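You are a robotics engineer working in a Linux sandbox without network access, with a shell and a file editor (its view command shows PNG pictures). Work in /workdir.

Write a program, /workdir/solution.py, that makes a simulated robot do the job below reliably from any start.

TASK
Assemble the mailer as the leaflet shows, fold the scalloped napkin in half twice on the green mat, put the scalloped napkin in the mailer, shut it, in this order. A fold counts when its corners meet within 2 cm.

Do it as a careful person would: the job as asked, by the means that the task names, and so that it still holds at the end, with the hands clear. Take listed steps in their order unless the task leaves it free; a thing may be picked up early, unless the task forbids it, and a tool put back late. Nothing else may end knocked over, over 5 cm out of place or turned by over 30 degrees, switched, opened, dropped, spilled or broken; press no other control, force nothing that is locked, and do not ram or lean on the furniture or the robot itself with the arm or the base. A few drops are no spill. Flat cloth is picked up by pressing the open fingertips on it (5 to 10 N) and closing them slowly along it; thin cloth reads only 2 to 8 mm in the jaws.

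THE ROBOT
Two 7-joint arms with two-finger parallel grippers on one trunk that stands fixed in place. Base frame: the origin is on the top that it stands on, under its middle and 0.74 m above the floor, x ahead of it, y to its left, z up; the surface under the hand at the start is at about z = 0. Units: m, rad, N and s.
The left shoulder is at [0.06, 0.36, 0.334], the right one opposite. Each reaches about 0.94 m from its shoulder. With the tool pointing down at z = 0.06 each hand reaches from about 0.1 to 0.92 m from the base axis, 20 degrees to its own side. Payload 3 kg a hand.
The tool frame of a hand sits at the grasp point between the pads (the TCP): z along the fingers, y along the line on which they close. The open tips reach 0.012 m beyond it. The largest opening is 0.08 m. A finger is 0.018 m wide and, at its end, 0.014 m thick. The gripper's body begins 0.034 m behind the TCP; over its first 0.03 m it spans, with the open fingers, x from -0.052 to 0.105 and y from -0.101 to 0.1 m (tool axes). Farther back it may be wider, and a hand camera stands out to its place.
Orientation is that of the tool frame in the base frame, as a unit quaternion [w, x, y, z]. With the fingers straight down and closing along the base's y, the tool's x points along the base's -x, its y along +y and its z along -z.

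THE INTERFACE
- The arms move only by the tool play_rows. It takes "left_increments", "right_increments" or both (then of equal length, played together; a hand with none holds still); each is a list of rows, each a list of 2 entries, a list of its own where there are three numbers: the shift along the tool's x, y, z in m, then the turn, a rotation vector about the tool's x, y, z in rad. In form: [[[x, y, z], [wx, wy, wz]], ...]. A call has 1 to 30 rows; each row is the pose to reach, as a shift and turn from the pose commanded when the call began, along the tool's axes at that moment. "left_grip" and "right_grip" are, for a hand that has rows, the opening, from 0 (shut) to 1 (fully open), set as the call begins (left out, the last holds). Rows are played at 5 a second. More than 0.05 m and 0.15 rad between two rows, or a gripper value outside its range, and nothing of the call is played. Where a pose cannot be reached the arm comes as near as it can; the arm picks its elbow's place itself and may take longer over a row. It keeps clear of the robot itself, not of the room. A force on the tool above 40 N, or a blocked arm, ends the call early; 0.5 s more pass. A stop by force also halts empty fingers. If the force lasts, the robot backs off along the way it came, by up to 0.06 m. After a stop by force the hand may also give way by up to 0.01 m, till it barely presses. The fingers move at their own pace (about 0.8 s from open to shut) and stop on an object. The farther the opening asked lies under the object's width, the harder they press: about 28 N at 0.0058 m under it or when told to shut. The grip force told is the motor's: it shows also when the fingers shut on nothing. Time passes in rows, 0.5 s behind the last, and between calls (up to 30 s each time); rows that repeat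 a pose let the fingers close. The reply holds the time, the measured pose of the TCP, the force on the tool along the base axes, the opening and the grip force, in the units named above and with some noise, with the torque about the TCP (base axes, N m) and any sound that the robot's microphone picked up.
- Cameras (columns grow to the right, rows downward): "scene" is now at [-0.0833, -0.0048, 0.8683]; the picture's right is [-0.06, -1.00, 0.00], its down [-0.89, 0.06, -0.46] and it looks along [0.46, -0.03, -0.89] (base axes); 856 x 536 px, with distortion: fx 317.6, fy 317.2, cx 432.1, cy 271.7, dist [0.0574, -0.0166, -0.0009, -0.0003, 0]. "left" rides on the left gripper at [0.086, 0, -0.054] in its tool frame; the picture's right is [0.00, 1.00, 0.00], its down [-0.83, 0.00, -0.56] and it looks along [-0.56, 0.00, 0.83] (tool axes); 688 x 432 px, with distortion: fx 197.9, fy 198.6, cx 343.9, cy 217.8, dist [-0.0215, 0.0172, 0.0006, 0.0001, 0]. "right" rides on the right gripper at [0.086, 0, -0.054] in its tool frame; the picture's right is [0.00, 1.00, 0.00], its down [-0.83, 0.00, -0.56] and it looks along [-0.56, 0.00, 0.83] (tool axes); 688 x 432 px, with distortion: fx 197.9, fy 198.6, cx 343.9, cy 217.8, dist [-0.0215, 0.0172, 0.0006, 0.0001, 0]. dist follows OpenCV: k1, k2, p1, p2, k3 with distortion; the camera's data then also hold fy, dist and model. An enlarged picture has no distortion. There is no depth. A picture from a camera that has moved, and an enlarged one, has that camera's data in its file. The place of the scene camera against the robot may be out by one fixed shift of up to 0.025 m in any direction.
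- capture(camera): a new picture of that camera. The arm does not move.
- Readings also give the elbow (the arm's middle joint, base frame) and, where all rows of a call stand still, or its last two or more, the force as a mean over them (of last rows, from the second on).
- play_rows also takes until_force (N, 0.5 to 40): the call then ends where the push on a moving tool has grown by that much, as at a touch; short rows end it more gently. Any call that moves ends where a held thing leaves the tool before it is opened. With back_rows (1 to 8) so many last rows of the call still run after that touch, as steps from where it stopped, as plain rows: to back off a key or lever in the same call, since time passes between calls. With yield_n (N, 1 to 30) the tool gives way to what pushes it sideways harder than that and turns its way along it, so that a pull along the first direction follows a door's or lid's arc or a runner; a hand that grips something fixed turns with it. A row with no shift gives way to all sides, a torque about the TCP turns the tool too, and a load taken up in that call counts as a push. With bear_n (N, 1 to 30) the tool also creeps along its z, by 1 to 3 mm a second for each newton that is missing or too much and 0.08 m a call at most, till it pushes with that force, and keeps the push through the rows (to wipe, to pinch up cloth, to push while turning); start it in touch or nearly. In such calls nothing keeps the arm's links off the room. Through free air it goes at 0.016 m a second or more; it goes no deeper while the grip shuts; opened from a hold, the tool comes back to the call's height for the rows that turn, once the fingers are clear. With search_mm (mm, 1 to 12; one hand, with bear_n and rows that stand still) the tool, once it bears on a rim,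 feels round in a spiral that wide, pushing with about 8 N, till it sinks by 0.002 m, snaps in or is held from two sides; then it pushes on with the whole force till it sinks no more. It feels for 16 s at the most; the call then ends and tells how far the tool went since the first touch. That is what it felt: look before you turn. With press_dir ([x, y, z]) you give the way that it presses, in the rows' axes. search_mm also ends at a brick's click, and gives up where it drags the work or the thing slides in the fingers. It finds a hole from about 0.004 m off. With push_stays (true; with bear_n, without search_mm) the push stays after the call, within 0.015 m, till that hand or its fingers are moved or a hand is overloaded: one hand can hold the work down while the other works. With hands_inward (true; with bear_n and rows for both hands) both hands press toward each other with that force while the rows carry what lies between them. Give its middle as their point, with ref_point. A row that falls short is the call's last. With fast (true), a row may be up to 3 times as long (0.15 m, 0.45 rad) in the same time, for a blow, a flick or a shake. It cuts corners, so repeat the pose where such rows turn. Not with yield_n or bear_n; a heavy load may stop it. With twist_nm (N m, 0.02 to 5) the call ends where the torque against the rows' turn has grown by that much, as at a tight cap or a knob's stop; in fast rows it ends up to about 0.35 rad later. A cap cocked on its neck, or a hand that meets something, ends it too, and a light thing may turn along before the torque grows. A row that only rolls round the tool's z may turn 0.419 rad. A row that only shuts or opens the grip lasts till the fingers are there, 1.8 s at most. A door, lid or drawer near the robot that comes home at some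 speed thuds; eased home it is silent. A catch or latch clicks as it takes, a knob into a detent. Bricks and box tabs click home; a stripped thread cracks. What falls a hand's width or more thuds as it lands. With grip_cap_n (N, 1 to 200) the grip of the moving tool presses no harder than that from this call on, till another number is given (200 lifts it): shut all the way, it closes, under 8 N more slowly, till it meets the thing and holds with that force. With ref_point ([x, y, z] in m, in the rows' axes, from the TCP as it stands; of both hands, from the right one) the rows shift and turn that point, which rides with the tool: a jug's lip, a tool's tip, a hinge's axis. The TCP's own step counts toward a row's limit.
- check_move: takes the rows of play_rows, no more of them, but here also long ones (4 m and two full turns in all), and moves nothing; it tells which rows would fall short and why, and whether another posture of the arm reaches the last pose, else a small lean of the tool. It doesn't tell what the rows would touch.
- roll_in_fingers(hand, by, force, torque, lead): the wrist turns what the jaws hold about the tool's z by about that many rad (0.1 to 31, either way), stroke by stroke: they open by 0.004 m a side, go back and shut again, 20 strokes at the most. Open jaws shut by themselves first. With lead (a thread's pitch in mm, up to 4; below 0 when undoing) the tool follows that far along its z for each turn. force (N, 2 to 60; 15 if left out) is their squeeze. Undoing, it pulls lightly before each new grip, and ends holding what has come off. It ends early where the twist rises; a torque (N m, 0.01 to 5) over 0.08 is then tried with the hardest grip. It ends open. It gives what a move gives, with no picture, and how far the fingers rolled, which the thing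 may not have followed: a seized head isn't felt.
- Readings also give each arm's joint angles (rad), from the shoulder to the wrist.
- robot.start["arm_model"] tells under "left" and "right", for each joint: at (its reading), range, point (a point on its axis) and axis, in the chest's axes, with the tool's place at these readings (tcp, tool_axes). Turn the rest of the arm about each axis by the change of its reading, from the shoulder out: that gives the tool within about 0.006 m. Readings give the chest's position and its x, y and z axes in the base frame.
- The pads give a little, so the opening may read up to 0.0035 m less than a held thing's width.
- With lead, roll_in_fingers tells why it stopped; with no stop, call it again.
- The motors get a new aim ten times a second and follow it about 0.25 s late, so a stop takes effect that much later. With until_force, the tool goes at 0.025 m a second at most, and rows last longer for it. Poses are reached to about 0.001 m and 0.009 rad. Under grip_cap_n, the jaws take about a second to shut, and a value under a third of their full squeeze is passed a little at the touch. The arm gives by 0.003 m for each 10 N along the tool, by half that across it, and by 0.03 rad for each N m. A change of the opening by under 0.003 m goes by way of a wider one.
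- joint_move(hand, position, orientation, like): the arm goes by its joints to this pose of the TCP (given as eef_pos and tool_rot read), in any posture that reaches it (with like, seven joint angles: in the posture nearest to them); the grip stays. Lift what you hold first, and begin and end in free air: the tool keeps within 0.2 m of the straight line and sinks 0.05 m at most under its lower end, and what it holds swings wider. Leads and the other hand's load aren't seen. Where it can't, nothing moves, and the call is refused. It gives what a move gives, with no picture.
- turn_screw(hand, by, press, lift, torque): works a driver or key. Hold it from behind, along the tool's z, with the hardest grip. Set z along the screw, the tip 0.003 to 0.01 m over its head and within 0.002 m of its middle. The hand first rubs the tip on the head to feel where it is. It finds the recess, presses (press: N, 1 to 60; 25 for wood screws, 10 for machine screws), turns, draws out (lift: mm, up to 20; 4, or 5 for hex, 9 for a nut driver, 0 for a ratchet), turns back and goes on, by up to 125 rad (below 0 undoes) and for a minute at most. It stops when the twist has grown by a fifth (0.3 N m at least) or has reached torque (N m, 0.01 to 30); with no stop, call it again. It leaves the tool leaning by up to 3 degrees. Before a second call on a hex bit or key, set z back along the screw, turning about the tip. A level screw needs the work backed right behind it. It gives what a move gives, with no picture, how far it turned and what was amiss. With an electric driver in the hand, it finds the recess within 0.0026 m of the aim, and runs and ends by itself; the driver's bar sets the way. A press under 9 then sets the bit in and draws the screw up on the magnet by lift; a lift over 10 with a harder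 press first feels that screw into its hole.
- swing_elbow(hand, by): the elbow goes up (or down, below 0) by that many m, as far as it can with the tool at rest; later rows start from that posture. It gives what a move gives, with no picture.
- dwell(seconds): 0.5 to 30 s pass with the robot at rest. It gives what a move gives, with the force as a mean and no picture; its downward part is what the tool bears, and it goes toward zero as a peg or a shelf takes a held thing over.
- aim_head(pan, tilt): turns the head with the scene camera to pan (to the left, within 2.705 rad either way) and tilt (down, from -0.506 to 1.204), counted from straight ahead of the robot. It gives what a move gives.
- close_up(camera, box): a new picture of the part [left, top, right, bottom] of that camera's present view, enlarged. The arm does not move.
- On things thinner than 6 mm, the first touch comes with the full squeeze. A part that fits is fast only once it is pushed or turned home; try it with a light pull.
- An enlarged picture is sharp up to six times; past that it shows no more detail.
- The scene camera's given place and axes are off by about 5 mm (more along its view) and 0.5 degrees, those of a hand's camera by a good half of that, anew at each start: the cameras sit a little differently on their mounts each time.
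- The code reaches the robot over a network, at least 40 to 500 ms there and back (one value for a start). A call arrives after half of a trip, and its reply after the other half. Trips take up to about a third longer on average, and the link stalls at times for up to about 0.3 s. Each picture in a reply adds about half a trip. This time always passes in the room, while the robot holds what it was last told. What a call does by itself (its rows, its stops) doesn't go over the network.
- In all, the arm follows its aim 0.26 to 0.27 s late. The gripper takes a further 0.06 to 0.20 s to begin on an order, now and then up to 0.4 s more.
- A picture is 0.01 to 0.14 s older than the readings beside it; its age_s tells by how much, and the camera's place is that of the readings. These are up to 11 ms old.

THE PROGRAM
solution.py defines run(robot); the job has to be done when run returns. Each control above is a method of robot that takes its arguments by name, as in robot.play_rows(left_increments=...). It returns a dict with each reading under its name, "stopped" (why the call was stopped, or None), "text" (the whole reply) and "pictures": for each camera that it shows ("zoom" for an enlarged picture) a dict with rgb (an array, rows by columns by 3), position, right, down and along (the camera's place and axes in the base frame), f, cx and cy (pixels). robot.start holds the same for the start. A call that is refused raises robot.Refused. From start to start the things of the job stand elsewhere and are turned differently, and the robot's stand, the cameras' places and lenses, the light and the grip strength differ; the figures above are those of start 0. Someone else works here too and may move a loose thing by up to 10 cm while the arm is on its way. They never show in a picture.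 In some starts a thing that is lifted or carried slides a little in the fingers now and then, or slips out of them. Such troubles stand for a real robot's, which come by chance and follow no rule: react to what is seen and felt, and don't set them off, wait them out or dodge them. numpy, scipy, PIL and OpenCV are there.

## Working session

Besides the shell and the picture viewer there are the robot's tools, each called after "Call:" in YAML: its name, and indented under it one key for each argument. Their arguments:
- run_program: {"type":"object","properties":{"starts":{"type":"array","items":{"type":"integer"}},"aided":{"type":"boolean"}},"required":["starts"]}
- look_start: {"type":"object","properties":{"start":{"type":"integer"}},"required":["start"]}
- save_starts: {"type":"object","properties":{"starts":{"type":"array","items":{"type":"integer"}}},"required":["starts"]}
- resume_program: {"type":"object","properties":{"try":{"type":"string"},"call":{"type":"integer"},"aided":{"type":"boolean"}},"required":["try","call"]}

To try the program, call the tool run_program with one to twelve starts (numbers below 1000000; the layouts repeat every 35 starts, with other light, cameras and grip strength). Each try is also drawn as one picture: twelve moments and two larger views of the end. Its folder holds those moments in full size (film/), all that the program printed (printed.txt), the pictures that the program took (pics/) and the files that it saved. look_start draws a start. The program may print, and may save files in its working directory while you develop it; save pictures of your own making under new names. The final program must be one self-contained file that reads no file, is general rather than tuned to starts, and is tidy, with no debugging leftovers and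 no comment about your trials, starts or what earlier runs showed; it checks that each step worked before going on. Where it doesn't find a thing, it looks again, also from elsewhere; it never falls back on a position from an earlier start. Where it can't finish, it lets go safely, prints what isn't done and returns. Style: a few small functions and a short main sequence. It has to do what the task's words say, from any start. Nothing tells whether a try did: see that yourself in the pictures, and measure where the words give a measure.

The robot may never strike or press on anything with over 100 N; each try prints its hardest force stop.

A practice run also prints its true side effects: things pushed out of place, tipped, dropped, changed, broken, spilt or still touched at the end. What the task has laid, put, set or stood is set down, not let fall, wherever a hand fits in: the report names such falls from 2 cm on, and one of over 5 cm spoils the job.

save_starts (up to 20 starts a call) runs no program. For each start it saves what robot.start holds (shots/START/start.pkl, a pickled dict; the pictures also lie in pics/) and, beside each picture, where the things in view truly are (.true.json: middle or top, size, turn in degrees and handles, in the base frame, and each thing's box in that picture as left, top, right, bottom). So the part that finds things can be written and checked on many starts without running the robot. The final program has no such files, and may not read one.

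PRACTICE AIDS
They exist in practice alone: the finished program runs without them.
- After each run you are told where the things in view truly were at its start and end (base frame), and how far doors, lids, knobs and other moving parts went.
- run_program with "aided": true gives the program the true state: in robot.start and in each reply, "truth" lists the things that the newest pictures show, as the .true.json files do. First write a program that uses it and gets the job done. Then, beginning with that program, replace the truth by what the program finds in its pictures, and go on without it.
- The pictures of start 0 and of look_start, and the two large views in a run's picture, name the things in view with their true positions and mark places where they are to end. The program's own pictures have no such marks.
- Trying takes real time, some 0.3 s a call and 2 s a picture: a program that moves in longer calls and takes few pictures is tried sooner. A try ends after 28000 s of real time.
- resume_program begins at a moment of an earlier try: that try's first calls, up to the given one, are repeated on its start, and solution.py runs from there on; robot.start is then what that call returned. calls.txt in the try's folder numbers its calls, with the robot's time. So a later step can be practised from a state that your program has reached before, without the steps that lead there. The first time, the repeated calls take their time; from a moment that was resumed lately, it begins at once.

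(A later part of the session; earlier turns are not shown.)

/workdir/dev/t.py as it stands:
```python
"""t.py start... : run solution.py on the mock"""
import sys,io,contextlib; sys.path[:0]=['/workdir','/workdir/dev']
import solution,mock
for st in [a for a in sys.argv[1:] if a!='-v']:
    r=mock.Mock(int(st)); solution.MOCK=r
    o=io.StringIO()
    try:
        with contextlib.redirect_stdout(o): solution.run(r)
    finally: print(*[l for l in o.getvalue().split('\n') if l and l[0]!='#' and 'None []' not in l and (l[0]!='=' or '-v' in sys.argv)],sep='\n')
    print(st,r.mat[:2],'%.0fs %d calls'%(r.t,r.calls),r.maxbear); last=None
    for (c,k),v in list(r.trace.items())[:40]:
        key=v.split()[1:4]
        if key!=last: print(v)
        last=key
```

```bash
cd /workdir; cat dev/n12.py; cat dev/mk.sh; cat dev/aid.py
```

```text
def touch(rig,hand,spot,newtons):
    rig.go(hand,shift(z=.003)@spot,speed=.05,rest=2); rig.settle(hand); free=rig.force(hand)[2]; z=.0005
    for n in range(7):
        rig.go(hand,shift(z=z)@spot,speed=.01,rest=2); push=rig.force(hand)[2]-free
        if push>.8*newtons: break
        z-=np.clip((newtons-push)*.0003,.0005,.0012)
    tq=vec(*rig.now[hand+'_torque'])@rig.pose(hand)[:3,0]
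    print('%s z%.1f/%.1f F%.0f T%.2f'%(hand[0],1000*z,1000*(rig.pose(hand)[2,3]-spot[2,3]),push,tq),end=' ')
def pinch(rig,hand,spot,opening,newtons=4,slide=0.,steps=0):
    for attempt in range(4):
        rig.go(hand,shift(z=.008)@spot,grip=opening,speed=.05,grip_cap_n=200); end=shift(*slide*opening/2*spot[:3,1])@spot
        try:
            touch(rig,hand,spot,newtons); low=rig.aim[hand]
            if steps:
                for t in np.linspace(0,1,int(opening/steps)+1)[1:]: rig.play({hand:[shift(*t*(end-spot)[:3,3])@low]*2},{hand:max(.001,(1-t)*opening)},{},0)
            else: rig.play({hand:[low]*8},{hand:0},{'grip_cap_n':14},0)
        except Failed as e:
            print('STOP',end=' ')
            try: rig.play({hand:[shift(z=-.0004)@rig.aim[hand]]*4},{hand:0},{},0)
            except Failed: print('STOP2',end=' ')
        rig.go(hand,shift(z=.003)@end,shift(z=.008)@end,speed=.03,rest=2,grip=0,grip_cap_n=200)
        print('w%.1f'%(1000*rig.width(hand)),end=' | ')
        if .0005<rig.width(hand)<.012: return
    raise Failed('pinch')
def hang(r,spots,way,L):
    r.move({h:[shift(*(a*way+z*UP))@p for a,z in[(0,.03),(.3*L,.8*L),(L+.01,L+.03)]] for h,p in spots.items()},speed=.1,rest=4)
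def away(r,h):
    travel(r,h,tool((.42,r.mat[1]-.25,.16),190) if h=='right' else tool((.36,r.mat[1]+.33,.25),150))
def flip(r,h,A,B,d,tilt,mode,inset,rel):
    span=np.linalg.norm((B-A)[:2]); F=flat(*A[:2],heading(B-A))@shift(y=-inset); w=d+.005
    spot=F@tool((d,0,.0045),270,tilt,180,(0,-w/2,0)); x0=d if mode=='I' else d-w/2; turn=0
    if mode=='C': w=2*d+.022; x0=d*.707; F=F@shift(y=inset-x0); spot=F@tool((x0,0,.003),315); turn=45
    travel(r,h,shift(z=.02)@spot,w); pinch(r,h,spot,w,6,-1.*(mode=='I'),.0045)
    short=d+.002 if mode!='C' else x0
    P=lambda along,z,lean=0,t=0:F@tool((along,0,z+THICK*sin(lean)),270+turn*(1-2*t),lean,0)
    r.go(h,*[P(x0+t*(span-short-x0),CLOTH*(1+t)+z,lean*(mode!='C'),t) for t,z,lean in((0,.009,0),(.06,.027,0),(.25,.056,4),(.5,.066,12),(.75,.05,20),(.92,.02,20),(1,0,20))],speed=.08,rest=1)
    print(); corners(r,'held'); e=span-short
    if rel==0:
        r.go(h,P(e+.01,.011,0,1),grip=.03,rest=3)
    else:
        r.go(h,P(e+.01,.013),grip=.04,rest=2); r.go(h,*[P(e+by,z) for by,z in((d+.024,.013),*[(d+.028,.0055)]*3,(d+.028,.013))],speed=.04)
    r.go(h,shift(z=.03)@r.aim[h],speed=.06); away(r,h)
def finish(r):
    r.call('aim_head',pan=0,tilt=-.5)
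@guarded
def run(r):
    try: trial(r)
    finally: finish(r)
def trial(r):
    r.setup(); key=min(VAR,key=lambda k:abs(k-heading(r.box[:,0])%360))
    h,mode,d,tilt,inset,rel,w3,depth=V=VAR[key]; print('variant',V); h=HANDS[h=='R']
    nap=see_open_napkin(r); far,left=nap[:3,0],nap[:3,1]; L=.105
    spots={hand:nap@tool((0,.085*side,CLOTH),90*side,nod=15,point=(HALF,0,0)) for hand,side in(('right',-1),('left',1))}
    for k,p in spots.items(): travel(r,k,shift(z=.02)@p,.024)
    for k,p in spots.items(): pinch(r,k,p,.024)
    hang(r,spots,far,L); lay(r,spots,far,L); print()
    away(r,'left'); away(r,'right')
    C=corners(r,'half')
    if np.linalg.norm(C[0]-C[3])>.04: return
    A,B=C[[0,3]].mean(0),C[[1,2]].mean(0); A[1]=C[[0,3],1].max()
    flip(r,h,A,B,d/1000,tilt,mode,inset/1000,rel)
    C=corners(r,'quarter')
    if np.linalg.norm(C[:,None]-C,axis=2).max()>.045: return
    if depth:
        F=flat(C[:,0].max(),C[:,1].min(),-45); out=F[:3,0]; p=F@tool((-depth/1000,0,.003),180); travel(r,'right',shift(z=.02)@p,w3/1000)
        pinch(r,'right',p,w3/1000,3); L=.15-depth/1000
        r.go('right',*[shift(*(-a*out+z*UP))@p for a,z in((0,.02),(.2*L,.7*L),(L,L+.04))],speed=.1,rest=3); corners(r,'up'); r.snap('left')
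        lay(r,{'right':shift(-.03,.04,.004)@p},-out,L,.03)
    else:
        p=flat(*C[[1,2]].mean(0)[:2],0)@tool((-.05,.11,CLOTH),180); travel(r,'right',shift(z=.02)@p,.044); pinch(r,'right',p,.044,6)
        r.go('right',shift(0,-.1,.15)@p,speed=.1,rest=2); lay(r,{'right':shift(z=.003)@p},vec(0,-1,0),.095)
    away(r,'right'); print(); corners(r,'laid')
VAR={133:('R','I',28,1.5,40,0,60,18),114:('L','I',28,1.5,40,1,46,12),70:('L','I',20,2,40,0,60,18),82:('R','I',20,2,30,1,46,12),204:('R','I',14,2.5,40,0,76,26),181:('L','I',14,2.5,30,0,0,0),
     84:('R','Y',28,1.5,40,0,60,18),118:('L','Y',20,2,40,0,46,12),87:('L','I',28,0,40,0,60,18),120:('R','I',20,3,50,0,76,26),137:('L','I',36,1.3,30,1,0,0),216:('L','C',16,0,30,0,60,18)}
#!/bin/bash
# usage: mk.sh file...  -> solution.py = sources + aid + files
cd /workdir; cat src/core.py src/card.py src/plan.py src/box.py src/napkin.py $(ls src/see.py 2>/dev/null) src/main.py dev/aid.py "$@" > solution.py


# ---------------------------------------------------------------- dev aids
import pickle,sys
np.set_printoptions(precision=3,suppress=True,linewidth=200)
MOCK=None
NAME={'front':'front wall','back':'back wall','lid':'lid','tuck':'tuck flap'}
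for _s,_n in((1,'right'),(-1,'left')):
    for _k,_v in(('front ear','front ear'),('back ear','back ear'),('outer','outer wall'),('top','wall top'),('inner','inner wall'),('wing','lid wing')): NAME[_k,_s]=_n+' '+_v
def short(k): return k[0].upper() if isinstance(k,str) else 'rl'[k[1]<0]+k[0][0]
def log(*a): open('log.txt','a').write(' '.join(map(str,a))+'\n')
def caller():
    f=sys._getframe(2)
    while f.f_code.co_name in('play','move','go','set_grip','press','call','grasp','swing_to','travel'): f=f.f_back
    return '%s:%d'%(f.f_code.co_name,f.f_lineno-f.f_code.co_firstlineno)
class Dev(Rig):
    spare=None; errs=False
    def __init__(s,robot):
        s.T={}; s.n=0; s.looks=0; s.shown={}; s.stops=[]; s.note(robot.start); Rig.__init__(s,robot); s.cams=dict(robot.start.get('pictures') or {})
        s.arms={h:Arm(robot.start if 'arm_model' in robot.start else START0,h) for h in HANDS}
    def note(s,r):
        for t in r.get('truth') or []: s.T[t['name']]=dict(t,n=s.n)
    def call(s,name,**k):
        s.n+=1; r=Rig.call(s,name,**k); s.note(r); s.cams.update(r.get('pictures') or {})
        if MOCK: return r
        extra=[l for l in r.get('text','').split('\n') if l and not l.startswith(('clock','left_','right_','chest','head','stops so far','picture','left joints','right joints'))]
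        if r.get('stopped'): s.stops.append('#%d %s'%(s.n,caller()))
        if name not in('capture','close_up'):
            b=[s.arms[h].balls(posture(s,h)) for h in HANDS]; g=apart(b[0][:,8:],b[1][:,:19])[0]; g=min(g,apart(b[0][:,8:19],b[1][:,19:])[0])
            if g<.025: extra.insert(0,'gap%.0f'%(1000*g))
            if s.errs:
              for h in HANDS:
                rows=k.get(h+'_increments'); want=apply(s.aim[h],rows[-1][0]) if rows else vec(*k['position']) if k.get('hand')==h else None
                if want is not None: extra.insert(0,'e'+h[0]+str(np.round(1000*(s.pose(h)[:3,3]-want),1).tolist()).replace(' ',''))
            log('#%d %.0fs'%(s.n,s.now['clock']),caller(),s.changes(),*['%s%s w%.1f'%(h[0].upper(),str(np.round(s.force(h)).astype(int).tolist()).replace(' ',''),1000*s.width(h)) for h in HANDS if np.linalg.norm(s.force(h))>1.5 or h+'_grip' in k],' | '.join(extra)[:150])
        return r
    def changes(s):
        m=s.T.get('mailer'); out=''
        if m:
            cur={'M':(*np.round(np.array(m['centre'])*1000).astype(int).tolist(),int(m['yaw'])%360,m.get('tilt'))}
            cur.update({short(k):int(round(s.T['mailer '+v]['now'])) for k,v in NAME.items() if 'mailer '+v in s.T})
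            for k,v in cur.items():
                if (s.shown.get(k)!=v if k=='M' else abs(s.shown.get(k,0)-v)>1): out+=' %s=%s'%(k,str(v).replace(' ','')); s.shown[k]=v
        return out
    def snap(s,c='scene'): return s.call('capture',camera=c)['pictures'][c]
    def zoom(s,points,c='scene'):
        cam=s.cams.get(c) or s.snap(c)
        P=np.array(points)-cam['position']; z=P@cam['along']; x,y=P@cam['right']/z,P@cam['down']/z; g=1+.05*(x*x+y*y); u=np.c_[cam['cx']+cam['f']*x*g,cam['cy']+cam['f']*y*g]
        H,W=cam['rgb'].shape[:2]
        return s.call('close_up',camera=c,box=[int(x) for x in np.clip(np.r_[u.min(0)-22,u.max(0)+22],0,(W,H,W,H))])['pictures']['zoom']
    def true_state(s,since=-1):
        folds={k:s.T['mailer '+v]['now'] for k,v in NAME.items() if s.T.get('mailer '+v,{'n':-2})['n']>=since}
        m=s.T['mailer']; box=flat(*m['centre'][:2],m['yaw']); P=panel_poses(np.eye(4),{**s.folds,**folds}); A=[(0,0)]; B=[m['centre'][:2]]
        for k in folds:
            t=s.T['mailer '+NAME[k]]; par,cr,way,_=PANELS[k]
            if t['n']>=m['n'] and (par=='base' or k in(('top',1),('top',-1),('inner',1),('inner',-1),'lid','tuck') and abs(t['pivot'][2]-.002)<.0011): A.append(cr); B.append(t['pivot'][:2])
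        A,B=np.array(A,float),np.array(B); a,b=A-A.mean(0),B-B.mean(0)
        if len(A)>2:
            yaw=m['yaw']+np.clip(wrap(np.degrees(np.arctan2((a[:,0]*b[:,1]-a[:,1]*b[:,0]).sum(),(a*b).sum()))-m['yaw']),-.5,.5); box=flat(*m['centre'][:2],yaw)
        return box,folds
    def setup(s):
        if 'green mat' not in s.T or 'mailer leaflet' not in s.T or 'mailer' not in s.T: s.snap()
        s.mat=vec(*s.T['green mat']['top'][:2]); l=s.T.get('mailer leaflet',{'centre':[s.mat[0]+.265,s.mat[1]-.02]})['centre']; s.leaflet=(l[0]-.097,l[1]-.215)
        s.box,f=s.true_state(); s.folds.update(f)
        if MOCK:
            def extra(m,w,h,b):
                P=as_balls(card_points(s.box,s.folds,.06))
                if len(P) and not w.startswith(('slide_box','crease_back','raise_back')): m.log(w,h[0]+' card',apart(b[:13],P)+.01)
            MOCK.extra=extra
def aided_look(rig):
    if isinstance(rig,Rehearsal): return
    if MOCK: MOCK.t+=1.8; return
    n=rig.n+1; pics={'scene':rig.zoom(card_points(rig.box,rig.folds))}; pics.update({h:rig.snap(h) for h in HANDS})
    box,folds=rig.true_state(n)
    for p in pics.values(): p['rgb']=cv2.imencode('.jpg',p['rgb'],[1,96])[1]
    rig.looks+=1
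    pickle.dump(dict(pics=pics,where=sys._getframe(1).f_code.co_name,step=getattr(rig,'step',''),n=n,now={k:v for k,v in rig.now.items() if k not in('pictures','truth')},guess=(rig.box,dict(rig.folds)),truth=(box,folds),T=rig.T,holder=rig.holder,mat=rig.mat,
        arm={k:rig.robot.start.get(k,START0[k]) for k in START0}),open('look%03d.pkl'%rig.looks,'wb'))
    far,turn=gap(rig.box,box); log('   look %d moved %.0fmm %.1fdeg'%(rig.looks,far*1000,np.degrees(turn)),rig.changes())
    rig.box=box; rig.folds.update(folds)
    if rig.holder:
        held=np.linalg.inv(box)@rig.aim[rig.holder[0]]; rig.held=shift(z=rig.held[2,3]-held[2,3])@held
look=aided_look
def corners(rig,tag):
    if MOCK: return np.array([(*rig.mat+p,0) for p in {'open':((-.13,.12),(-.13,-.12),(.12,-.12),(.12,.12)),'half':((.09,.12),(.09,-.12),(.09,-.12),(.09,.12))}.get(tag,[(.09,-.13)]*4)])
    pic=rig.zoom([(*rig.mat+(x,y),0) for x in(-.14,.14) for y in(-.14,.14)]); t=rig.T['scalloped napkin']; C=np.array(t['own_corners'])
    pic['rgb']=cv2.imencode('.jpg',pic['rgb'],[1,96])[1]; pickle.dump(dict(pic=pic,T=rig.T),open('nap_%s_%d.pkl'%(tag,rig.n),'wb'))
    if tag!='open': print('#%d'%rig.n,tag,str(np.round((C-[*rig.mat,0])*1000).astype(int).tolist()).replace(' ',''),'span %.0f'%(1000*np.linalg.norm(C[:,None]-C,axis=2).max()))
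    return C
def see_open_napkin(rig):
    C=corners(rig,'open'); return flat(*rig.T['scalloped napkin']['centre'][:2],heading(C[2]+C[3]-C[0]-C[1]))
def see_halved_napkin(rig):
    C=corners(rig,'half'); return C[[0,3]].mean(0),C[[1,2]].mean(0)
def see_folded_napkin(rig):
    C=corners(rig,'quarter'); return flat(*C[[1,2]].mean(0)[:2],0)
_travel=travel
def travel(rig,hand,goal,grip=None):
    rig.spare=1; _travel(rig,hand,goal,grip)
    if not isinstance(rig,Rehearsal) and rig.spare<0.012: (print if MOCK else log)('     route spare %s %.3f'%(hand,rig.spare),sys._getframe(1).f_code.co_name,goal[:3,3])
_best_place=best_place
def best_place(rig,ways,yaws):
    way,grip,path=_best_place(rig,ways,yaws); (print if MOCK else log)('==',rig.step,way.__defaults__[0],np.array(rig.spare),grip,[(*np.round(t[:2,3]-[0,rig.mat[1]],2).tolist(),round(heading(t[:,0])%360)) for t in path[-1:]]); return way,grip,path
_achieve=achieve
def achieve(rig,what,done,step,yaws,*variants):
    rig.step=step.__name__; tries=[]
    def counted(r,*a):
        if not isinstance(r,Rehearsal): tries.append(r.n); log('-- %s%s at call %d'%(rig.step,a,r.n))
        return step(r,*a)
    try: _achieve(rig,what,done,counted,yaws,*variants)
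    finally:
        if not MOCK: print(rig.step[:12]+str(tries).replace(' ',''),end=' ')
    rig.step='pack'
def guarded(f):
    def g(robot):
        r=Dev(robot); r.step=''
        try: f(r)
        except Failed as e: print('\nFAILED',e)
        print('stops',*r.stops)
    return g
START0={'arm_model': {'left': {'at': [0.21607, -0.05044, 0.10263, 2.11569, 0.00576, 1.076, 0.31625], 'range': [[-2.86234, 2.86234], [-1.72788, 1.72788], [-2.86234, 2.86234], [0.10472, 3.03687], [-2.86234, 2.86234], [-0.57596, 3.12414], [-3.64774, 2.07694]], 'point': [[0.06, 0.36, 0.0], [0.06, 0.36, 0.0], [0.0445, 0.3634, 0.3156], [0.1227, 0.3376, 0.3198], [0.481, 0.22, 0.2101], [0.481, 0.22, 0.2101], [0.5647, 0.1927, 0.1031]], 'axis': [[0.0, 0.0, -1.0], [0.2143, 0.9768, 0.0], [0.0492, -0.0108, -0.9987], [0.3132, 0.9497, 0.0052], [-0.8366, 0.2733, 0.4748], [0.3106, 0.9506, 0.0001], [-0.0001, -0.0001, 1.0]], 'slides': [False, False, False, False, False, False, False], 'tcp': [0.5647, 0.1927, 0.0031], 'tool_axes': [[-1.0, -0.0004, -0.0001], [-0.0004, 1.0, 0.0001], [0.0001, 0.0001, -1.0]]}, 'right': {'at': [0.08412, -0.47927, 0.14434, 2.53457, 0.07522, 1.08333, 0.17663], 'range': [[-2.86234, 2.86234], [-1.72788, 1.72788], [-2.86234, 2.86234], [0.10472, 3.03687], [-2.86234, 2.86234], [-0.57596, 3.12414], [-3.64774, 2.07694]], 'point': [[0.06, -0.36, 0.0], [0.06, -0.36, 0.0], [-0.0852, -0.3722, 0.2804], [-0.014, -0.3543, 0.3181], [0.3568, -0.2817, 0.2109], [0.3568, -0.2817, 0.2109], [0.4434, -0.2662, 0.1039]], 'axis': [[0.0, 0.0, 1.0], [-0.084, 0.9965, 0.0], [-0.4594, -0.0387, 0.8874], [-0.2103, 0.9754, -0.0663], [0.8697, 0.1556, -0.4685], [-0.1761, 0.9844, 0.0], [-0.0001, 0.0, -1.0]], 'slides': [False, False, False, False, False, False, False], 'tcp': [0.4434, -0.2662, 0.0039], 'tool_axes': [[-1.0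, -0.0004, 0.0001], [-0.0004, 1.0, 0.0], [-0.0001, 0.0, -1.0]]}}, 'chest position': [0.0, -0.0001, 0.334]}
```

```bash
cd /workdir; cat src/core.py; cat src/napkin.py
```

```text
import cv2
import numpy as np
from scipy.linalg import block_diag
from scipy.spatial.transform import Rotation

HANDS = ('left', 'right')
UP, ACROSS = np.array([0., 0., 1.]), np.array([1., 0., 0.])
TIP = 0.0124          # finger ends beyond the TCP
HALF = 0.0085         # half the width of a finger
THICK = 0.0133        # thickness of a finger end
CARD = 0.003
GIVE = np.array([0.00015, 0.00015, 0.0003])     # how far an arm yields to a newton


class Failed(Exception):
    """A step that could not be completed."""


# ---------------------------------------------------------------- geometry

def vec(*values):
    return np.array(values, float)


def sin(degrees):
    return np.sin(np.radians(degrees))


def cos(degrees):
    return np.cos(np.radians(degrees))


def wrap(degrees):
    return (degrees + 180) % 360 - 180


def heading(v):
    return np.degrees(np.arctan2(v[1], v[0]))


def shift(x=0., y=0., z=0.):
    pose = np.eye(4)
    pose[:3, 3] = x, y, z
    return pose


def spin(axis, degrees, about=(0, 0, 0)):
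    pose = np.eye(4)
    pose[:3, :3] = Rotation.from_rotvec(np.radians(degrees) * vec(*axis)).as_matrix()
    pose[:3, 3] = about - pose[:3, :3] @ about
    return pose


def flat(x, y, yaw):
    return shift(x, y) @ spin(UP, yaw)


def apply(pose, points):
    return np.asarray(points, float) @ pose[:3, :3].T + pose[:3, 3]


def tool(at, facing, lean=0., toward=0., point=(0, 0, 0), nod=0.):
    """Pose of a hand that has `point` (tool axes, from between the finger ends) at `at`.

    `facing` is the direction of its camera side; the wrist leans by `nod` that way and by `lean` to `toward`.
    """
    turn = spin((-sin(toward), cos(toward), 0), lean) @ spin(UP, facing) @ spin((0, 1, 0), nod)
    return shift(*at) @ turn @ np.diag([1., -1, -1, 1]) @ shift(-point[0], -point[1], -point[2] - TIP)


def mirror(pose, side):
    """The same hand pose for the other side of the y axis, when `side` is -1."""
    return np.diag([side, 1, 1, 1.]) @ pose @ np.diag([1, side, 1, 1.])


def between(a, b, t):
    pose = np.eye(4)
    turn = Rotation.from_matrix(a[:3, :3].T @ b[:3, :3]).as_rotvec()
    pose[:3, :3] = a[:3, :3] @ Rotation.from_rotvec(turn * t).as_matrix()
    pose[:3, 3] = a[:3, 3] + t * (b[:3, 3] - a[:3, 3])
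    return pose


def gap(a, b):
    turn = Rotation.from_matrix(a[:3, :3].T @ b[:3, :3]).magnitude()
    return np.linalg.norm(a[:3, 3] - b[:3, 3]), turn


# ---------------------------------------------------------------- moving the arms

class Rig:
    """The robot, with the pose that each hand was last told to take."""

    def __init__(self, robot):
        self.robot = robot
        self.now = robot.start
        self.aim = {hand: self.pose(hand) for hand in HANDS}
        self.swing = {'left': 0., 'right': 0.}
        self.box, self.folds = None, dict.fromkeys(PANELS, 0.)
        self.holder, self.clicked, self.packed, self.keep_off = None, set(), False, 0.

    def call(self, control, **arguments):
        try:
            reply = getattr(self.robot, control)(**arguments)
        except self.robot.Refused as refusal:
            raise Failed('%s was refused: %s' % (control, refusal))
        if 'left_eef_pos' in reply:
            self.now = reply
        return reply

    def pose(self, hand):
        w, x, y, z = self.now[hand + '_tool_rot']
        pose = shift(*self.now[hand + '_eef_pos'])
        pose[:3, :3] = Rotation.from_quat([x, y, z, w]).as_matrix()
        return pose

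    def force(self, hand):
        return vec(*self.now[hand + '_ft_force'])

    def width(self, hand):
        return self.now[hand + '_gripper_width']

    def heard(self, sound):
        return any(line.startswith('heard') and sound in line for line in self.now['text'].splitlines())

    def move(self, paths, speed=0.2, rate=0.7, rest=0, grip=None, folding=(), **options):
        """Lead the hands through their lists of poses together.

        `grip` maps hands to openings, `folding` creases to the angles that the move leaves them at.
        """
        self.folds.update(folding)
        paths = {hand: [self.aim[hand]] + list(path) for hand, path in paths.items()}
        rows = {hand: [] for hand in paths}
        for i in range(max(map(len, paths.values())) - 1):
            legs = {hand: (path[min(i, len(path) - 1)], path[min(i + 1, len(path) - 1)])
                    for hand, path in paths.items()}
            seconds = max(max(far / speed, turn / rate) for far, turn in (gap(*leg) for leg in legs.values()))
            count = max(1, int(np.ceil(5 * seconds - 0.01)))
            for hand, leg in legs.items():
                rows[hand] += [between(*leg, k / count) for k in range(1, count + 1)]
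        rows = {hand: poses + poses[-1:] * rest for hand, poses in rows.items()}
        for first in range(0, max(map(len, rows.values())), 30):
            self.play({hand: poses[first:first + 30] for hand, poses in rows.items()}, grip or {}, options)
            grip = None

    def play(self, rows, grip, options, again=1):
        """Play up to 30 rows; after a jolt that has passed, the hands go on to where they were meant to."""
        arguments = dict(options)
        for hand, poses in rows.items():
            steps = [np.linalg.inv(self.aim[hand]) @ pose for pose in poses]
            arguments[hand + '_increments'] = [
                [step[:3, 3].tolist(), Rotation.from_matrix(step[:3, :3]).as_rotvec().tolist()] for step in steps]
            if hand in grip:
                arguments[hand + '_grip'] = float(np.clip(grip[hand] / 0.08, 0, 1))
        stopped = self.call('play_rows', **arguments)['stopped']
        if not stopped:
            self.aim.update({hand: self.pose(hand) if 'bear_n' in options else poses[-1]
                             for hand, poses in rows.items()})
            return
        count = len(next(iter(rows.values())))
        meant = {hand: rows.get(hand, [self.aim[hand]] * count) for hand in HANDS}
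        self.aim = {hand: self.pose(hand) for hand in HANDS}
        if not again:
            raise Failed('a move was stopped: %s' % stopped)
        row = int(np.argmin([sum(np.dot(gap(self.aim[hand], meant[hand][i]), (1, 0.1)) for hand in rows)
                             for i in range(count)]))
        back = max(gap(self.aim[hand], meant[hand][row])[0] for hand in HANDS)
        steps = np.linspace(0, 1, int(back / 0.006) + 3)[1:]
        self.play({hand: [between(self.aim[hand], meant[hand][row], t) for t in steps] for hand in HANDS}, {}, {}, 0)
        self.play({hand: poses[row:] for hand, poses in rows.items()}, grip, options, 0)

    def settle(self, hand):
        """Take the aim of a hand at rest from its readings, which clears what has crept in."""
        self.aim[hand] = shift(*-GIVE * self.force(hand)) @ self.pose(hand)

    def swing_to(self, hand, goal):
        """Go by the joints to the posture `goal`, or lead the hand along that way if the robot sees none."""
        poses = self.arms[hand].forward(np.linspace(self.now[hand + '_joint angles'], goal, 8)[1:])[0]
        turn = np.roll(Rotation.from_matrix(poses[-1, :3, :3]).as_quat(), 1)
        try:
            reply = self.call('joint_move', hand=hand, position=poses[-1, :3, 3].tolist(), orientation=turn.tolist(),
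                              like=goal.tolist())
        except Failed:
            return self.go(hand, *poses, speed=0.15, rate=0.6)
        self.aim[hand] = self.pose(hand)
        if reply['stopped']:
            raise Failed('a move was stopped: %s' % reply['stopped'])

    def go(self, hand, *poses, grip=None, **options):
        self.move({hand: poses}, grip=None if grip is None else {hand: grip}, **options)

    def set_grip(self, hand, opening, rest=4):
        self.go(hand, self.aim[hand], grip=opening, rest=rest)

    def grasp(self, hand, what):
        self.set_grip(hand, 0)
        if not 0.001 < self.width(hand) < 0.008:
            raise Failed('the %s hand did not get hold of %s' % (hand, what))

    def press(self, hand, touching, newtons):
        """From just above, come down to the pose `touching` and keep a push there."""
        self.go(hand, shift(z=0.004) @ touching, speed=0.08)
        self.go(hand, shift(z=-0.0005 * newtons) @ touching, speed=0.01, rest=1)


# ---------------------------------------------------------------- the napkin

CLOTH = 0.004         # height of its top on the mat
QUARTER = 0.1225      # side of the napkin when folded twice


def pinch(rig, hand, spot, opening, firm=True):
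    """Press the open fingers on the cloth at `spot` and close them along it."""
    for attempt in range(5):
        rig.go(hand, shift(z=0.004) @ spot, shift(z=0.0005) @ spot, speed=0.05, grip=opening, rest=1)
        try:
            if firm and attempt < 2:
                for grip in ({}, {hand: 0.001}):
                    rig.play({hand: [rig.aim[hand]] * 4}, grip, {'bear_n': 6}, again=0)
                rig.go(hand, shift(z=0.003) @ spot, rest=1)
            else:
                rig.play({hand: [shift(z=z / 1000) @ spot for z in (-2, -2, -2, 3, 8)]}, {hand: 0.001}, {}, again=0)
        except Failed:
            pass
        rig.go(hand, shift(z=0.008) @ spot, rest=1)
        if 0.0013 < rig.width(hand) < 0.0045:
            return
    raise Failed('the napkin could not be pinched')


def lay(rig, spots, way, length, opening=0.014):
    """Let hanging cloth down along `way` from where the hands end, at `spots`, and leave it."""
    rig.move({hand: [shift(*(length + 0.01) * (1 - sin(t)) * way + ((length - 0.003) * cos(t) + 0.003) * UP) @ spot
                     for t in range(0, 91, 15)] for hand, spot in spots.items()}, speed=0.06, rest=1)
    rig.move({hand: [shift(*0.003 * UP - opening / 2 * way) @ rig.aim[hand]] for hand in spots},
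             grip=dict.fromkeys(spots, opening), rest=3)
    rig.move({hand: [shift(z=0.05) @ rig.aim[hand]] for hand in spots}, speed=0.06)


def fold_by_ridge(rig, napkin, opening=0.028, length=0.105):
    """Lift the open napkin by its middle line, so that the halves hang together, and lay it down."""
    spots = {hand: napkin @ tool((0, 0.085 * side, CLOTH), 90 * side, nod=15, point=(HALF, 0, 0))
             for hand, side in (('right', -1), ('left', 1))}
    for hand, spot in spots.items():
        travel(rig, hand, shift(z=0.02) @ spot, opening)
    for hand, spot in spots.items():
        pinch(rig, hand, spot, opening, hand == 'right')
    far = napkin[:3, 0]
    rig.move({hand: [shift(*out * far + z * UP) @ spot
                     for out, z in ((0, 0.03), (0.3 * length, 0.8 * length), (length + 0.01, length + 0.03))]
              for hand, spot in spots.items()}, speed=0.1, rest=4)
    lay(rig, spots, far, length)


def fold_over(rig, start, end, inset=0.055, opening=0.044, short=0.04):
    """Take the left end of the halved napkin over, so that its corners at `start` meet those at `end`."""
    span = np.linalg.norm(end - start)
    frame = flat(*start[:2], heading(end - start)) @ shift(y=-inset)

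    def hand(along, z, lean=0):
        return frame @ tool((along, 0, z + THICK * sin(lean)), 270, lean, 0)
    travel(rig, 'left', hand(0.009, 0.024), opening)
    pinch(rig, 'left', hand(0.009, CLOTH), opening)
    rig.go('left', *[hand(0.009 + t * (span - short - 0.009), CLOTH * (1 + t) + z, lean) for t, z, lean in (
        (0, .009, 0), (.06, .027, 0), (.25, .052, 4), (.5, .06, 12), (.75, .045, 20), (.92, .018, 20), (1, 0, 20))],
        speed=0.08, rest=1)
    rig.go('left', hand(span - short + 0.01, 0.013), grip=0.04, rest=2)
    rig.go('left', *[hand(span - short + by, z) for by, z in ((.055, .013), *[(.06, .0055)] * 3, (.06, .013))],
           speed=0.04)
    rig.go('left', shift(z=0.03) @ rig.aim['left'], speed=0.06)


def pick_napkin(rig, quarter, opening=0.044):
    """Lift the folded napkin by its second fold; `quarter` has its origin at the loose corners."""
    spot = quarter @ tool((-0.055, 0.11, CLOTH), 180)
    travel(rig, 'right', shift(z=0.02) @ spot, opening)
    pinch(rig, 'right', spot, opening)
    rig.go('right', shift(*0.15 * UP - 0.1 * quarter[:3, 1]) @ spot, speed=0.1, rest=2)


def lay_in_box(rig, side, nod=8, length=0.095):
    spot = rig.box @ tool((-0.052 * side, -0.008, 0.012), 270, nod=nod)
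    way = side * rig.box[:3, 0]
    travel(rig, 'right', shift(*(length + 0.01) * way + 0.19 * UP) @ spot)
    lay(rig, {'right': spot}, way, length - 0.006)
    rig.go('right', shift(*0.06 * UP - 0.04 * rig.box[:3, 1]) @ rig.aim['right'])
```

```bash
cd /workdir; sed -i 's/tool((.42,r.mat\[1\]-.25,.16),190)/tool((.42,r.mat[1]-.40,.2),190)/' dev/n12.py; dev/mk.sh dev/n12.py; timeout 500 python3 dev/t.py 0 1 2 3 4 5 6 7 8 9 10 22 2>&1 | cut -c1-220 | grep -v "^variant" | tail -60
```

```text
r z-7.9/-6.7 F0 T0.00 w2.0 | l z-7.9/-6.7 F0 T0.00 w2.0 | 
l z-7.9/-6.7 F0 T0.00 w2.0 | 
r z-5.8/-4.9 F0 T0.00 w2.0 | 
stops
2 [0.37 0.18] 150s 80 calls 0
r z-7.9/-6.7 F0 T0.00 w2.0 | l z-7.9/-6.7 F0 T0.00 w2.0 | 
r z-7.9/-6.7 F0 T0.00 w2.0 | 
r z-5.8/-4.9 F0 T0.00 w2.0 | 
stops
3 [0.37 0.18] 153s 81 calls 0
r z-7.9/-6.7 F0 T0.00 w2.0 | l z-7.9/-6.7 F0 T0.00 w2.0 | 
r z-7.9/-6.7 F0 T0.00 w2.0 | 
r z-5.8/-4.9 F0 T0.00 w2.0 | 
stops
4 [0.32 0.13] 149s 79 calls 0
!6 trial>travel>travel l pole -0.015 [0.32 0.21 0.04] q[-0.9 -1.   1.9  2.9  1.9  1.1 -2.3]
!18 trial>pinch l pole -0.019 [0.32 0.21 0.03] q[-1.  -1.   1.9  2.9  1.9  1.1 -2.3]
!19 trial>pinch>touch l pole -0.024 [0.32 0.21 0.02] q[-1.  -1.   1.9  2.9  2.   1.1 -2.4]
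r z-7.9/-6.7 F0 T0.00 w2.0 | l z-7.9/-6.7 F0 T0.00 w2.0 | 
l z-7.9/-6.7 F0 T0.00 w2.0 | 
r z-7.9/-6.7 F0 T0.00 w2.0 | 
stops
5 [0.37 0.13] 146s 80 calls 0
r z-7.9/-6.7 F0 T0.00 w2.0 | l z-7.9/-6.7 F0 T0.00 w2.0 | 
r z-7.9/-6.7 F0 T0.00 w2.0 | 
r z-5.8/-4.9 F0 T0.00 w2.0 | 
stops
6 [0.32 0.08] 156s 83 calls 0
r z-7.9/-6.7 F0 T0.00 w2.0 | l z-7.9/-6.7 F0 T0.00 w2.0 | 
l z-7.9/-6.7 F0 T0.00 w2.0 | 
r z-5.8/-4.9 F0 T0.00 w2.0 | 
stops
7 [0.32 0.13] 152s 80 calls 0
!6 trial>travel>travel l pole -0.015 [0.32 0.21 0.04] q[-0.9 -1.   1.9  2.9  1.9  1.1 -2.3]
!18 trial>pinch l pole -0.019 [0.32 0.21 0.03] q[-1.  -1.   1.9  2.9  1.9  1.1 -2.3]
!19 trial>pinch>touch l pole -0.024 [0.32 0.21 0.02] q[-1.  -1.   1.9  2.9  2.   1.1 -2.4]
r z-7.9/-6.7 F0 T0.00 w2.0 | l z-7.9/-6.7 F0 T0.00 w2.0 | 
l z-7.9/-6.7 F0 T0.00 w2.0 | 
r z-5.8/-4.9 F0 T0.00 w2.0 | 
stops
8 [0.37 0.23] 153s 82 calls 0
r z-7.9/-6.7 F0 T0.00 w2.0 | l z-7.9/-6.7 F0 T0.00 w2.0 | 
r z-7.9/-6.7 F0 T0.00 w2.0 | 
r z-5.8/-4.9 F0 T0.00 w2.0 | 
stops
9 [0.32 0.13] 151s 80 calls 0
!6 trial>travel>travel l pole -0.015 [0.32 0.21 0.04] q[-0.9 -1.   1.9  2.9  1.9  1.1 -2.3]
!18 trial>pinch l pole -0.018 [0.32 0.21 0.03] q[-1.  -1.   1.9  2.9  1.9  1.1 -2.3]
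!19 trial>pinch>touch l pole -0.024 [0.32 0.21 0.02] q[-1.  -1.   1.9  2.9  2.   1.1 -2.4]
     route spare left 0.004 trial [0.366 0.259 0.038]
r z-7.9/-6.7 F0 T0.00 w2.0 | l z-7.9/-6.7 F0 T0.00 w2.0 | 
l z-7.9/-6.7 F0 T0.00 w2.0 | 
r z-7.9/-6.7 F0 T0.00 w2.0 | 
stops
10 [0.37 0.18] 155s 85 calls 0
r z-7.9/-6.7 F0 T0.00 w2.0 | l z-7.9/-6.7 F0 T0.00 w2.0 | 
l z-7.9/-6.7 F0 T0.00 w2.0 | 
r z-5.8/-4.9 F0 T0.00 w2.0 | 
stops
22 [0.37 0.28] 159s 87 calls 0
```

```bash
cd /workdir; cat src/main.py src/card.py; cat dev/c1.py
```

```text
# ---------------------------------------------------------------- the job

ATTEMPTS = 3


def approach(rig, step):
    """Bring the first hand of `step` over its place and look; tells whether the mailer is still where it was."""
    trial = Rehearsal(rig)
    step(trial)
    if trial.holder and trial.holder == rig.holder:
        return True
    if rig.holder:
        let_go(rig)
    hand, balls = swept(rig, step)
    stand_clear(rig, other(hand), balls)
    before, first = rig.box, trial.moments[0][1]
    travel(rig, hand, before @ shift(z=max(0., 0.14 - first[2, 3])) @ first)
    look(rig)
    return np.dot(gap(before, rig.box), (1, 0.15)) < 0.025


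def move_box(rig, grip, path):
    def sliding(rig):
        take_front_wall(rig, *grip)
        slide_box(rig, [rig.box @ place for place in relative])
    relative = [np.linalg.inv(rig.box) @ place for place in path]
    if approach(rig, sliding):
        stand_clear(rig, other(grip[0]), np.concatenate([swept(rig, sliding)[1]] + [
            as_balls(card_points(place, rig.folds, 0.06)) for place in path[2::3]]))
        take_front_wall(rig, *grip)
        slide_box(rig, path)
        look(rig)


def make_room(rig, ways, yaws):
    """Slide the mailer to where one of the `ways` of doing a step has room, and return that way."""
    for _ in range(4):
        way, grip, path = best_place(rig, ways, yaws)
        if not grip or rig.folds['lid'] >= 45:
            break
        move_box(rig, grip, path)
    return way


def place_blank(rig, ways, yaws):
    """The same for the flat blank, which takes both hands."""
    places = np.array([flat(x, rig.mat[1] - y, yaw) for x in np.arange(0.3, 0.5, 0.03)
                       for y in np.arange(0.32, 0.48, 0.03) for yaw in yaws])
    spare = np.max([step_gap(rig, way, places) for way in ways], 0)
    places, enough = places[spare >= spare.max() - 0.005], spare.max() - 0.012
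    for _ in range(5):
        here = [step_gap(rig, way, rig.box[None])[0] for way in ways]
        if max(here) > enough:
            break
        order = np.argsort([np.dot(gap(rig.box, place), (1, 0.2)) for place in places])
        grip, path = best_carry(rig, places[order[[0, len(order) // 4, len(order) // 2]]])
        if approach(rig, lambda rig: carry_blank(rig, grip, [rig.box])):
            carry_blank(rig, grip, path)
            look(rig)
    return ways[np.argmax(here)]


def achieve(rig, what, done, step, yaws, *variants):
    """Do `step` until `done` is seen to hold."""
    ways = [lambda rig, variant=variant: step(rig, *variant) for variant in variants]
    tries = 0
    while not done(rig.folds):
        tries += 1
        if tries > ATTEMPTS:
            raise Failed(what)
        try:
            place = make_room if rig.folds['front'] > 30 else place_blank
            way = place(rig, ways, range(yaws[0], yaws[1] + 1, 10))
            if approach(rig, way):
                way(rig)
            else:
                tries -= 0.7
        except Failed as trouble:
            print('%s: %s' % (what, trouble))
            back_off(rig)
        look(rig)


def back_off(rig):
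    """Open the hands where they are and lift them."""
    rig.holder = None
    rig.move({hand: [shift(z=0.003) @ rig.aim[hand]] for hand in HANDS}, grip=dict.fromkeys(HANDS, 0.04), rest=4)
    rig.move({hand: [shift(z=max(0., 0.14 - rig.aim[hand][2, 3])) @ rig.aim[hand]] for hand in HANDS}, speed=0.08)


def assemble(rig):
    achieve(rig, 'raise the front wall', lambda f: f['front'] > 35, raise_front_wall, (150, 220), (180,), (0,))
    achieve(rig, 'raise the back wall', lambda f: f['back'] > 16, raise_back_wall, (180, 240), ())
    achieve(rig, 'stand the back wall up', lambda f: f['back'] > 66, crease_back_wall, (150, 230),
            *[('right', side, lean) for side in (1, -1) for lean in (1, 18)])
    for hand, side, yaws in (('right', 1, (220, 290)), ('left', -1, (270, 320))):
        achieve(rig, 'fold the ears in', lambda f: min(f['front ear', side], f['back ear', side]) >= SQUARE,
                fold_ears, yaws, (hand, side))
    for hand, side in (('left', -1), ('right', 1)):
        achieve(rig, 'close the side walls', lambda f: side in rig.clicked and f['outer', side] > 75,
                close_side, (240, 310), (hand, side))
    for side, yaws in ((1, (270, 310)), (-1, (120, 170))):
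        achieve(rig, 'fold the wings', lambda f: f['wing', side] > 45, fold_wing, yaws,
                ('right', side, 45), ('right', side, 38))
    achieve(rig, 'fold the tuck', lambda f: f['tuck'] > 45, fold_tuck, (120, 300),
            *[('right', side, 15, 180) for side in (1, -1)])


def shut_lid(rig, pitch, lean):
    if rig.folds['lid'] < 45:
        lower_lid(rig, pitch, lean)
        look(rig)
    if rig.folds['lid'] >= 45:
        tuck_in(rig, 'left', 1)


def rest(rig):
    """Both hands away from the mat and the mailer."""
    things = np.concatenate([as_balls(card_points(rig.box, rig.folds)),
                             [(*rig.mat + (x, y), z, 0.12) for x in (-.1, 0, .1) for y in (-.1, 0, .1) for z in (0, .2)]])
    for hand in HANDS:
        stand_clear(rig, hand, things)


def fold_and_pack(rig):
    rig.keep_off = 0.11
    way = make_room(rig, [lambda rig, side=side: lay_in_box(rig, side) for side in (1, -1)], range(230, 301, 10))
    rig.keep_off = 0.
    let_go(rig)
    rest(rig)
    look(rig)
    fold_by_ridge(rig, see_open_napkin(rig))
    rest(rig)
    fold_over(rig, *see_halved_napkin(rig))
    rest(rig)
    pick_napkin(rig, see_folded_napkin(rig))
    way(rig)
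    rig.packed = True
    look(rig)


def shut(rig):
    achieve(rig, 'shut the lid', lambda f: f['lid'] > 84, shut_lid, (260, 290), (62, 45), (68, 45), (66, 52))
    rest(rig)


# ---------------------------------------------------------------- the mailer
# Mailer frame: origin on the table under the middle of the base, x to its right, y to its lid.

WALL_Y = 0.0865       # front and back creases
WALL = 0.0475         # height of the front wall
LID_REACH = 0.2575    # from the back crease to the edge of the tuck


def both_halves(half):
    return half + [(-x, y) for x, y in half[::-1]]


def card_panels():
    """Panel name: parent, a point of its crease, the way it runs from there, flat outline."""
    panels = {
        'base': (None, (0, 0), (1, 0), both_halves([(.098, -.0865), (.098, .0865)])),
        'front': ('base', (0, -.0865), (0, -1), both_halves([(.095, -.0865), (.095, -.134), (.0105, -.134),
                                                            (.0074, -.1266), (.001, -.1235)])[::-1]),
        'back': ('base', (0, .0865), (0, 1), both_halves([(.095, .0865), (.095, .1346)])),
        'lid': ('back', (0, .1346), (0, 1), both_halves([(.087, .1346), (.087, .3043)])),
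        'tuck': ('lid', (0, .3043), (0, 1), both_halves([(.082, .3043), (.082, .322), (.079, .333),
                                                        (.071, .341), (.06, .344)]))}
    ear = [(.095, .0885), (.173, .0895), (.177, .094), (.177, .116), (.152, .128), (.095, .132)]
    sided = {
        'front ear': ('front', .095, [(x, -y) for x, y in ear]),
        'back ear': ('back', .095, ear),
        'outer': ('base', .098, [(.098, -.0865), (.1463, -.0865), (.1463, .0865), (.098, .0865)]),
        'top': ('outer', .1463, [(.1463, -.083), (.153, -.083), (.153, .083), (.1463, .083)]),
        'inner': ('top', .153, [(.153, -.083), (.1985, -.0805), (.1985, -.062), (.2015, -.06), (.2015, -.032),
                                (.1985, -.03), (.1985, .03), (.2015, .032), (.2015, .06), (.1985, .062),
                                (.1985, .0805), (.153, .083)]),
        'wing': ('lid', .087, [(.087, .135), (.096, .139), (.1085, .157), (.1197, .185), (.1255, .208),
                               (.1255, .283), (.087, .296)])}
    for side in (1, -1):
        for name, (parent, crease, outline) in sided.items():
            panels[name, side] = (parent if parent in panels else (parent, side), (side * crease, 0), (side, 0),
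                                  [(side * x, y) for x, y in outline])
    return panels


PANELS = card_panels()


def panel_poses(box, folds):
    """Where each panel has been taken from its flat place, with the creases at the angles `folds`."""
    poses = {None: box}
    for name, (parent, crease, way, _) in PANELS.items():
        poses[name] = poses[parent] @ spin((way[1], -way[0], 0), folds.get(name, 0), (*crease, CARD / 2))
    return poses


def card_points(box, folds, above=-1.):
    """Points spread over the card, leaving out those lower than `above`."""
    points = []
    for name, pose in panel_poses(box, folds).items():
        if name:
            rim = np.array(PANELS[name][3])
            rim = np.concatenate([np.linspace(a, b, int(np.linalg.norm(b - a) / 0.03) + 1, endpoint=False)
                                  for a, b in zip(rim, np.roll(rim, -1, 0))])
            spread = np.concatenate([rim, (rim[::2] + rim.mean(0)) / 2, [rim.mean(0)]])
            points.append(apply(pose, np.c_[spread, np.full(len(spread), CARD / 2)]))
    points = np.concatenate(points)
    points = points[points[:, 2] > above]
    return points[np.unique(np.round(points / 0.012), axis=0, return_index=True)[1]]
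def survey(rig):
    rig.go('left',shift(-.04,0,.05)@rig.aim['left'])
    look(rig)
    target=apply(rig.box,(0,.03,0))
    for hand,sides in(('right',((260,240,280),(110,130,90))),('left',((200,180,220),(50,70,30)))):
        stand_clear(rig,other(hand),np.array([(*target[:2],z,.2) for z in(.1,.3,.5)]))
        for facings in sides:
            go_to_view(rig,hand,target,facings); look(rig)
@guarded
def run(r):
    r.setup(); survey(r); assemble(r); print(); fold_and_pack(r); corners(r,'packed'); shut(r); look(r); print(r.changes())
```

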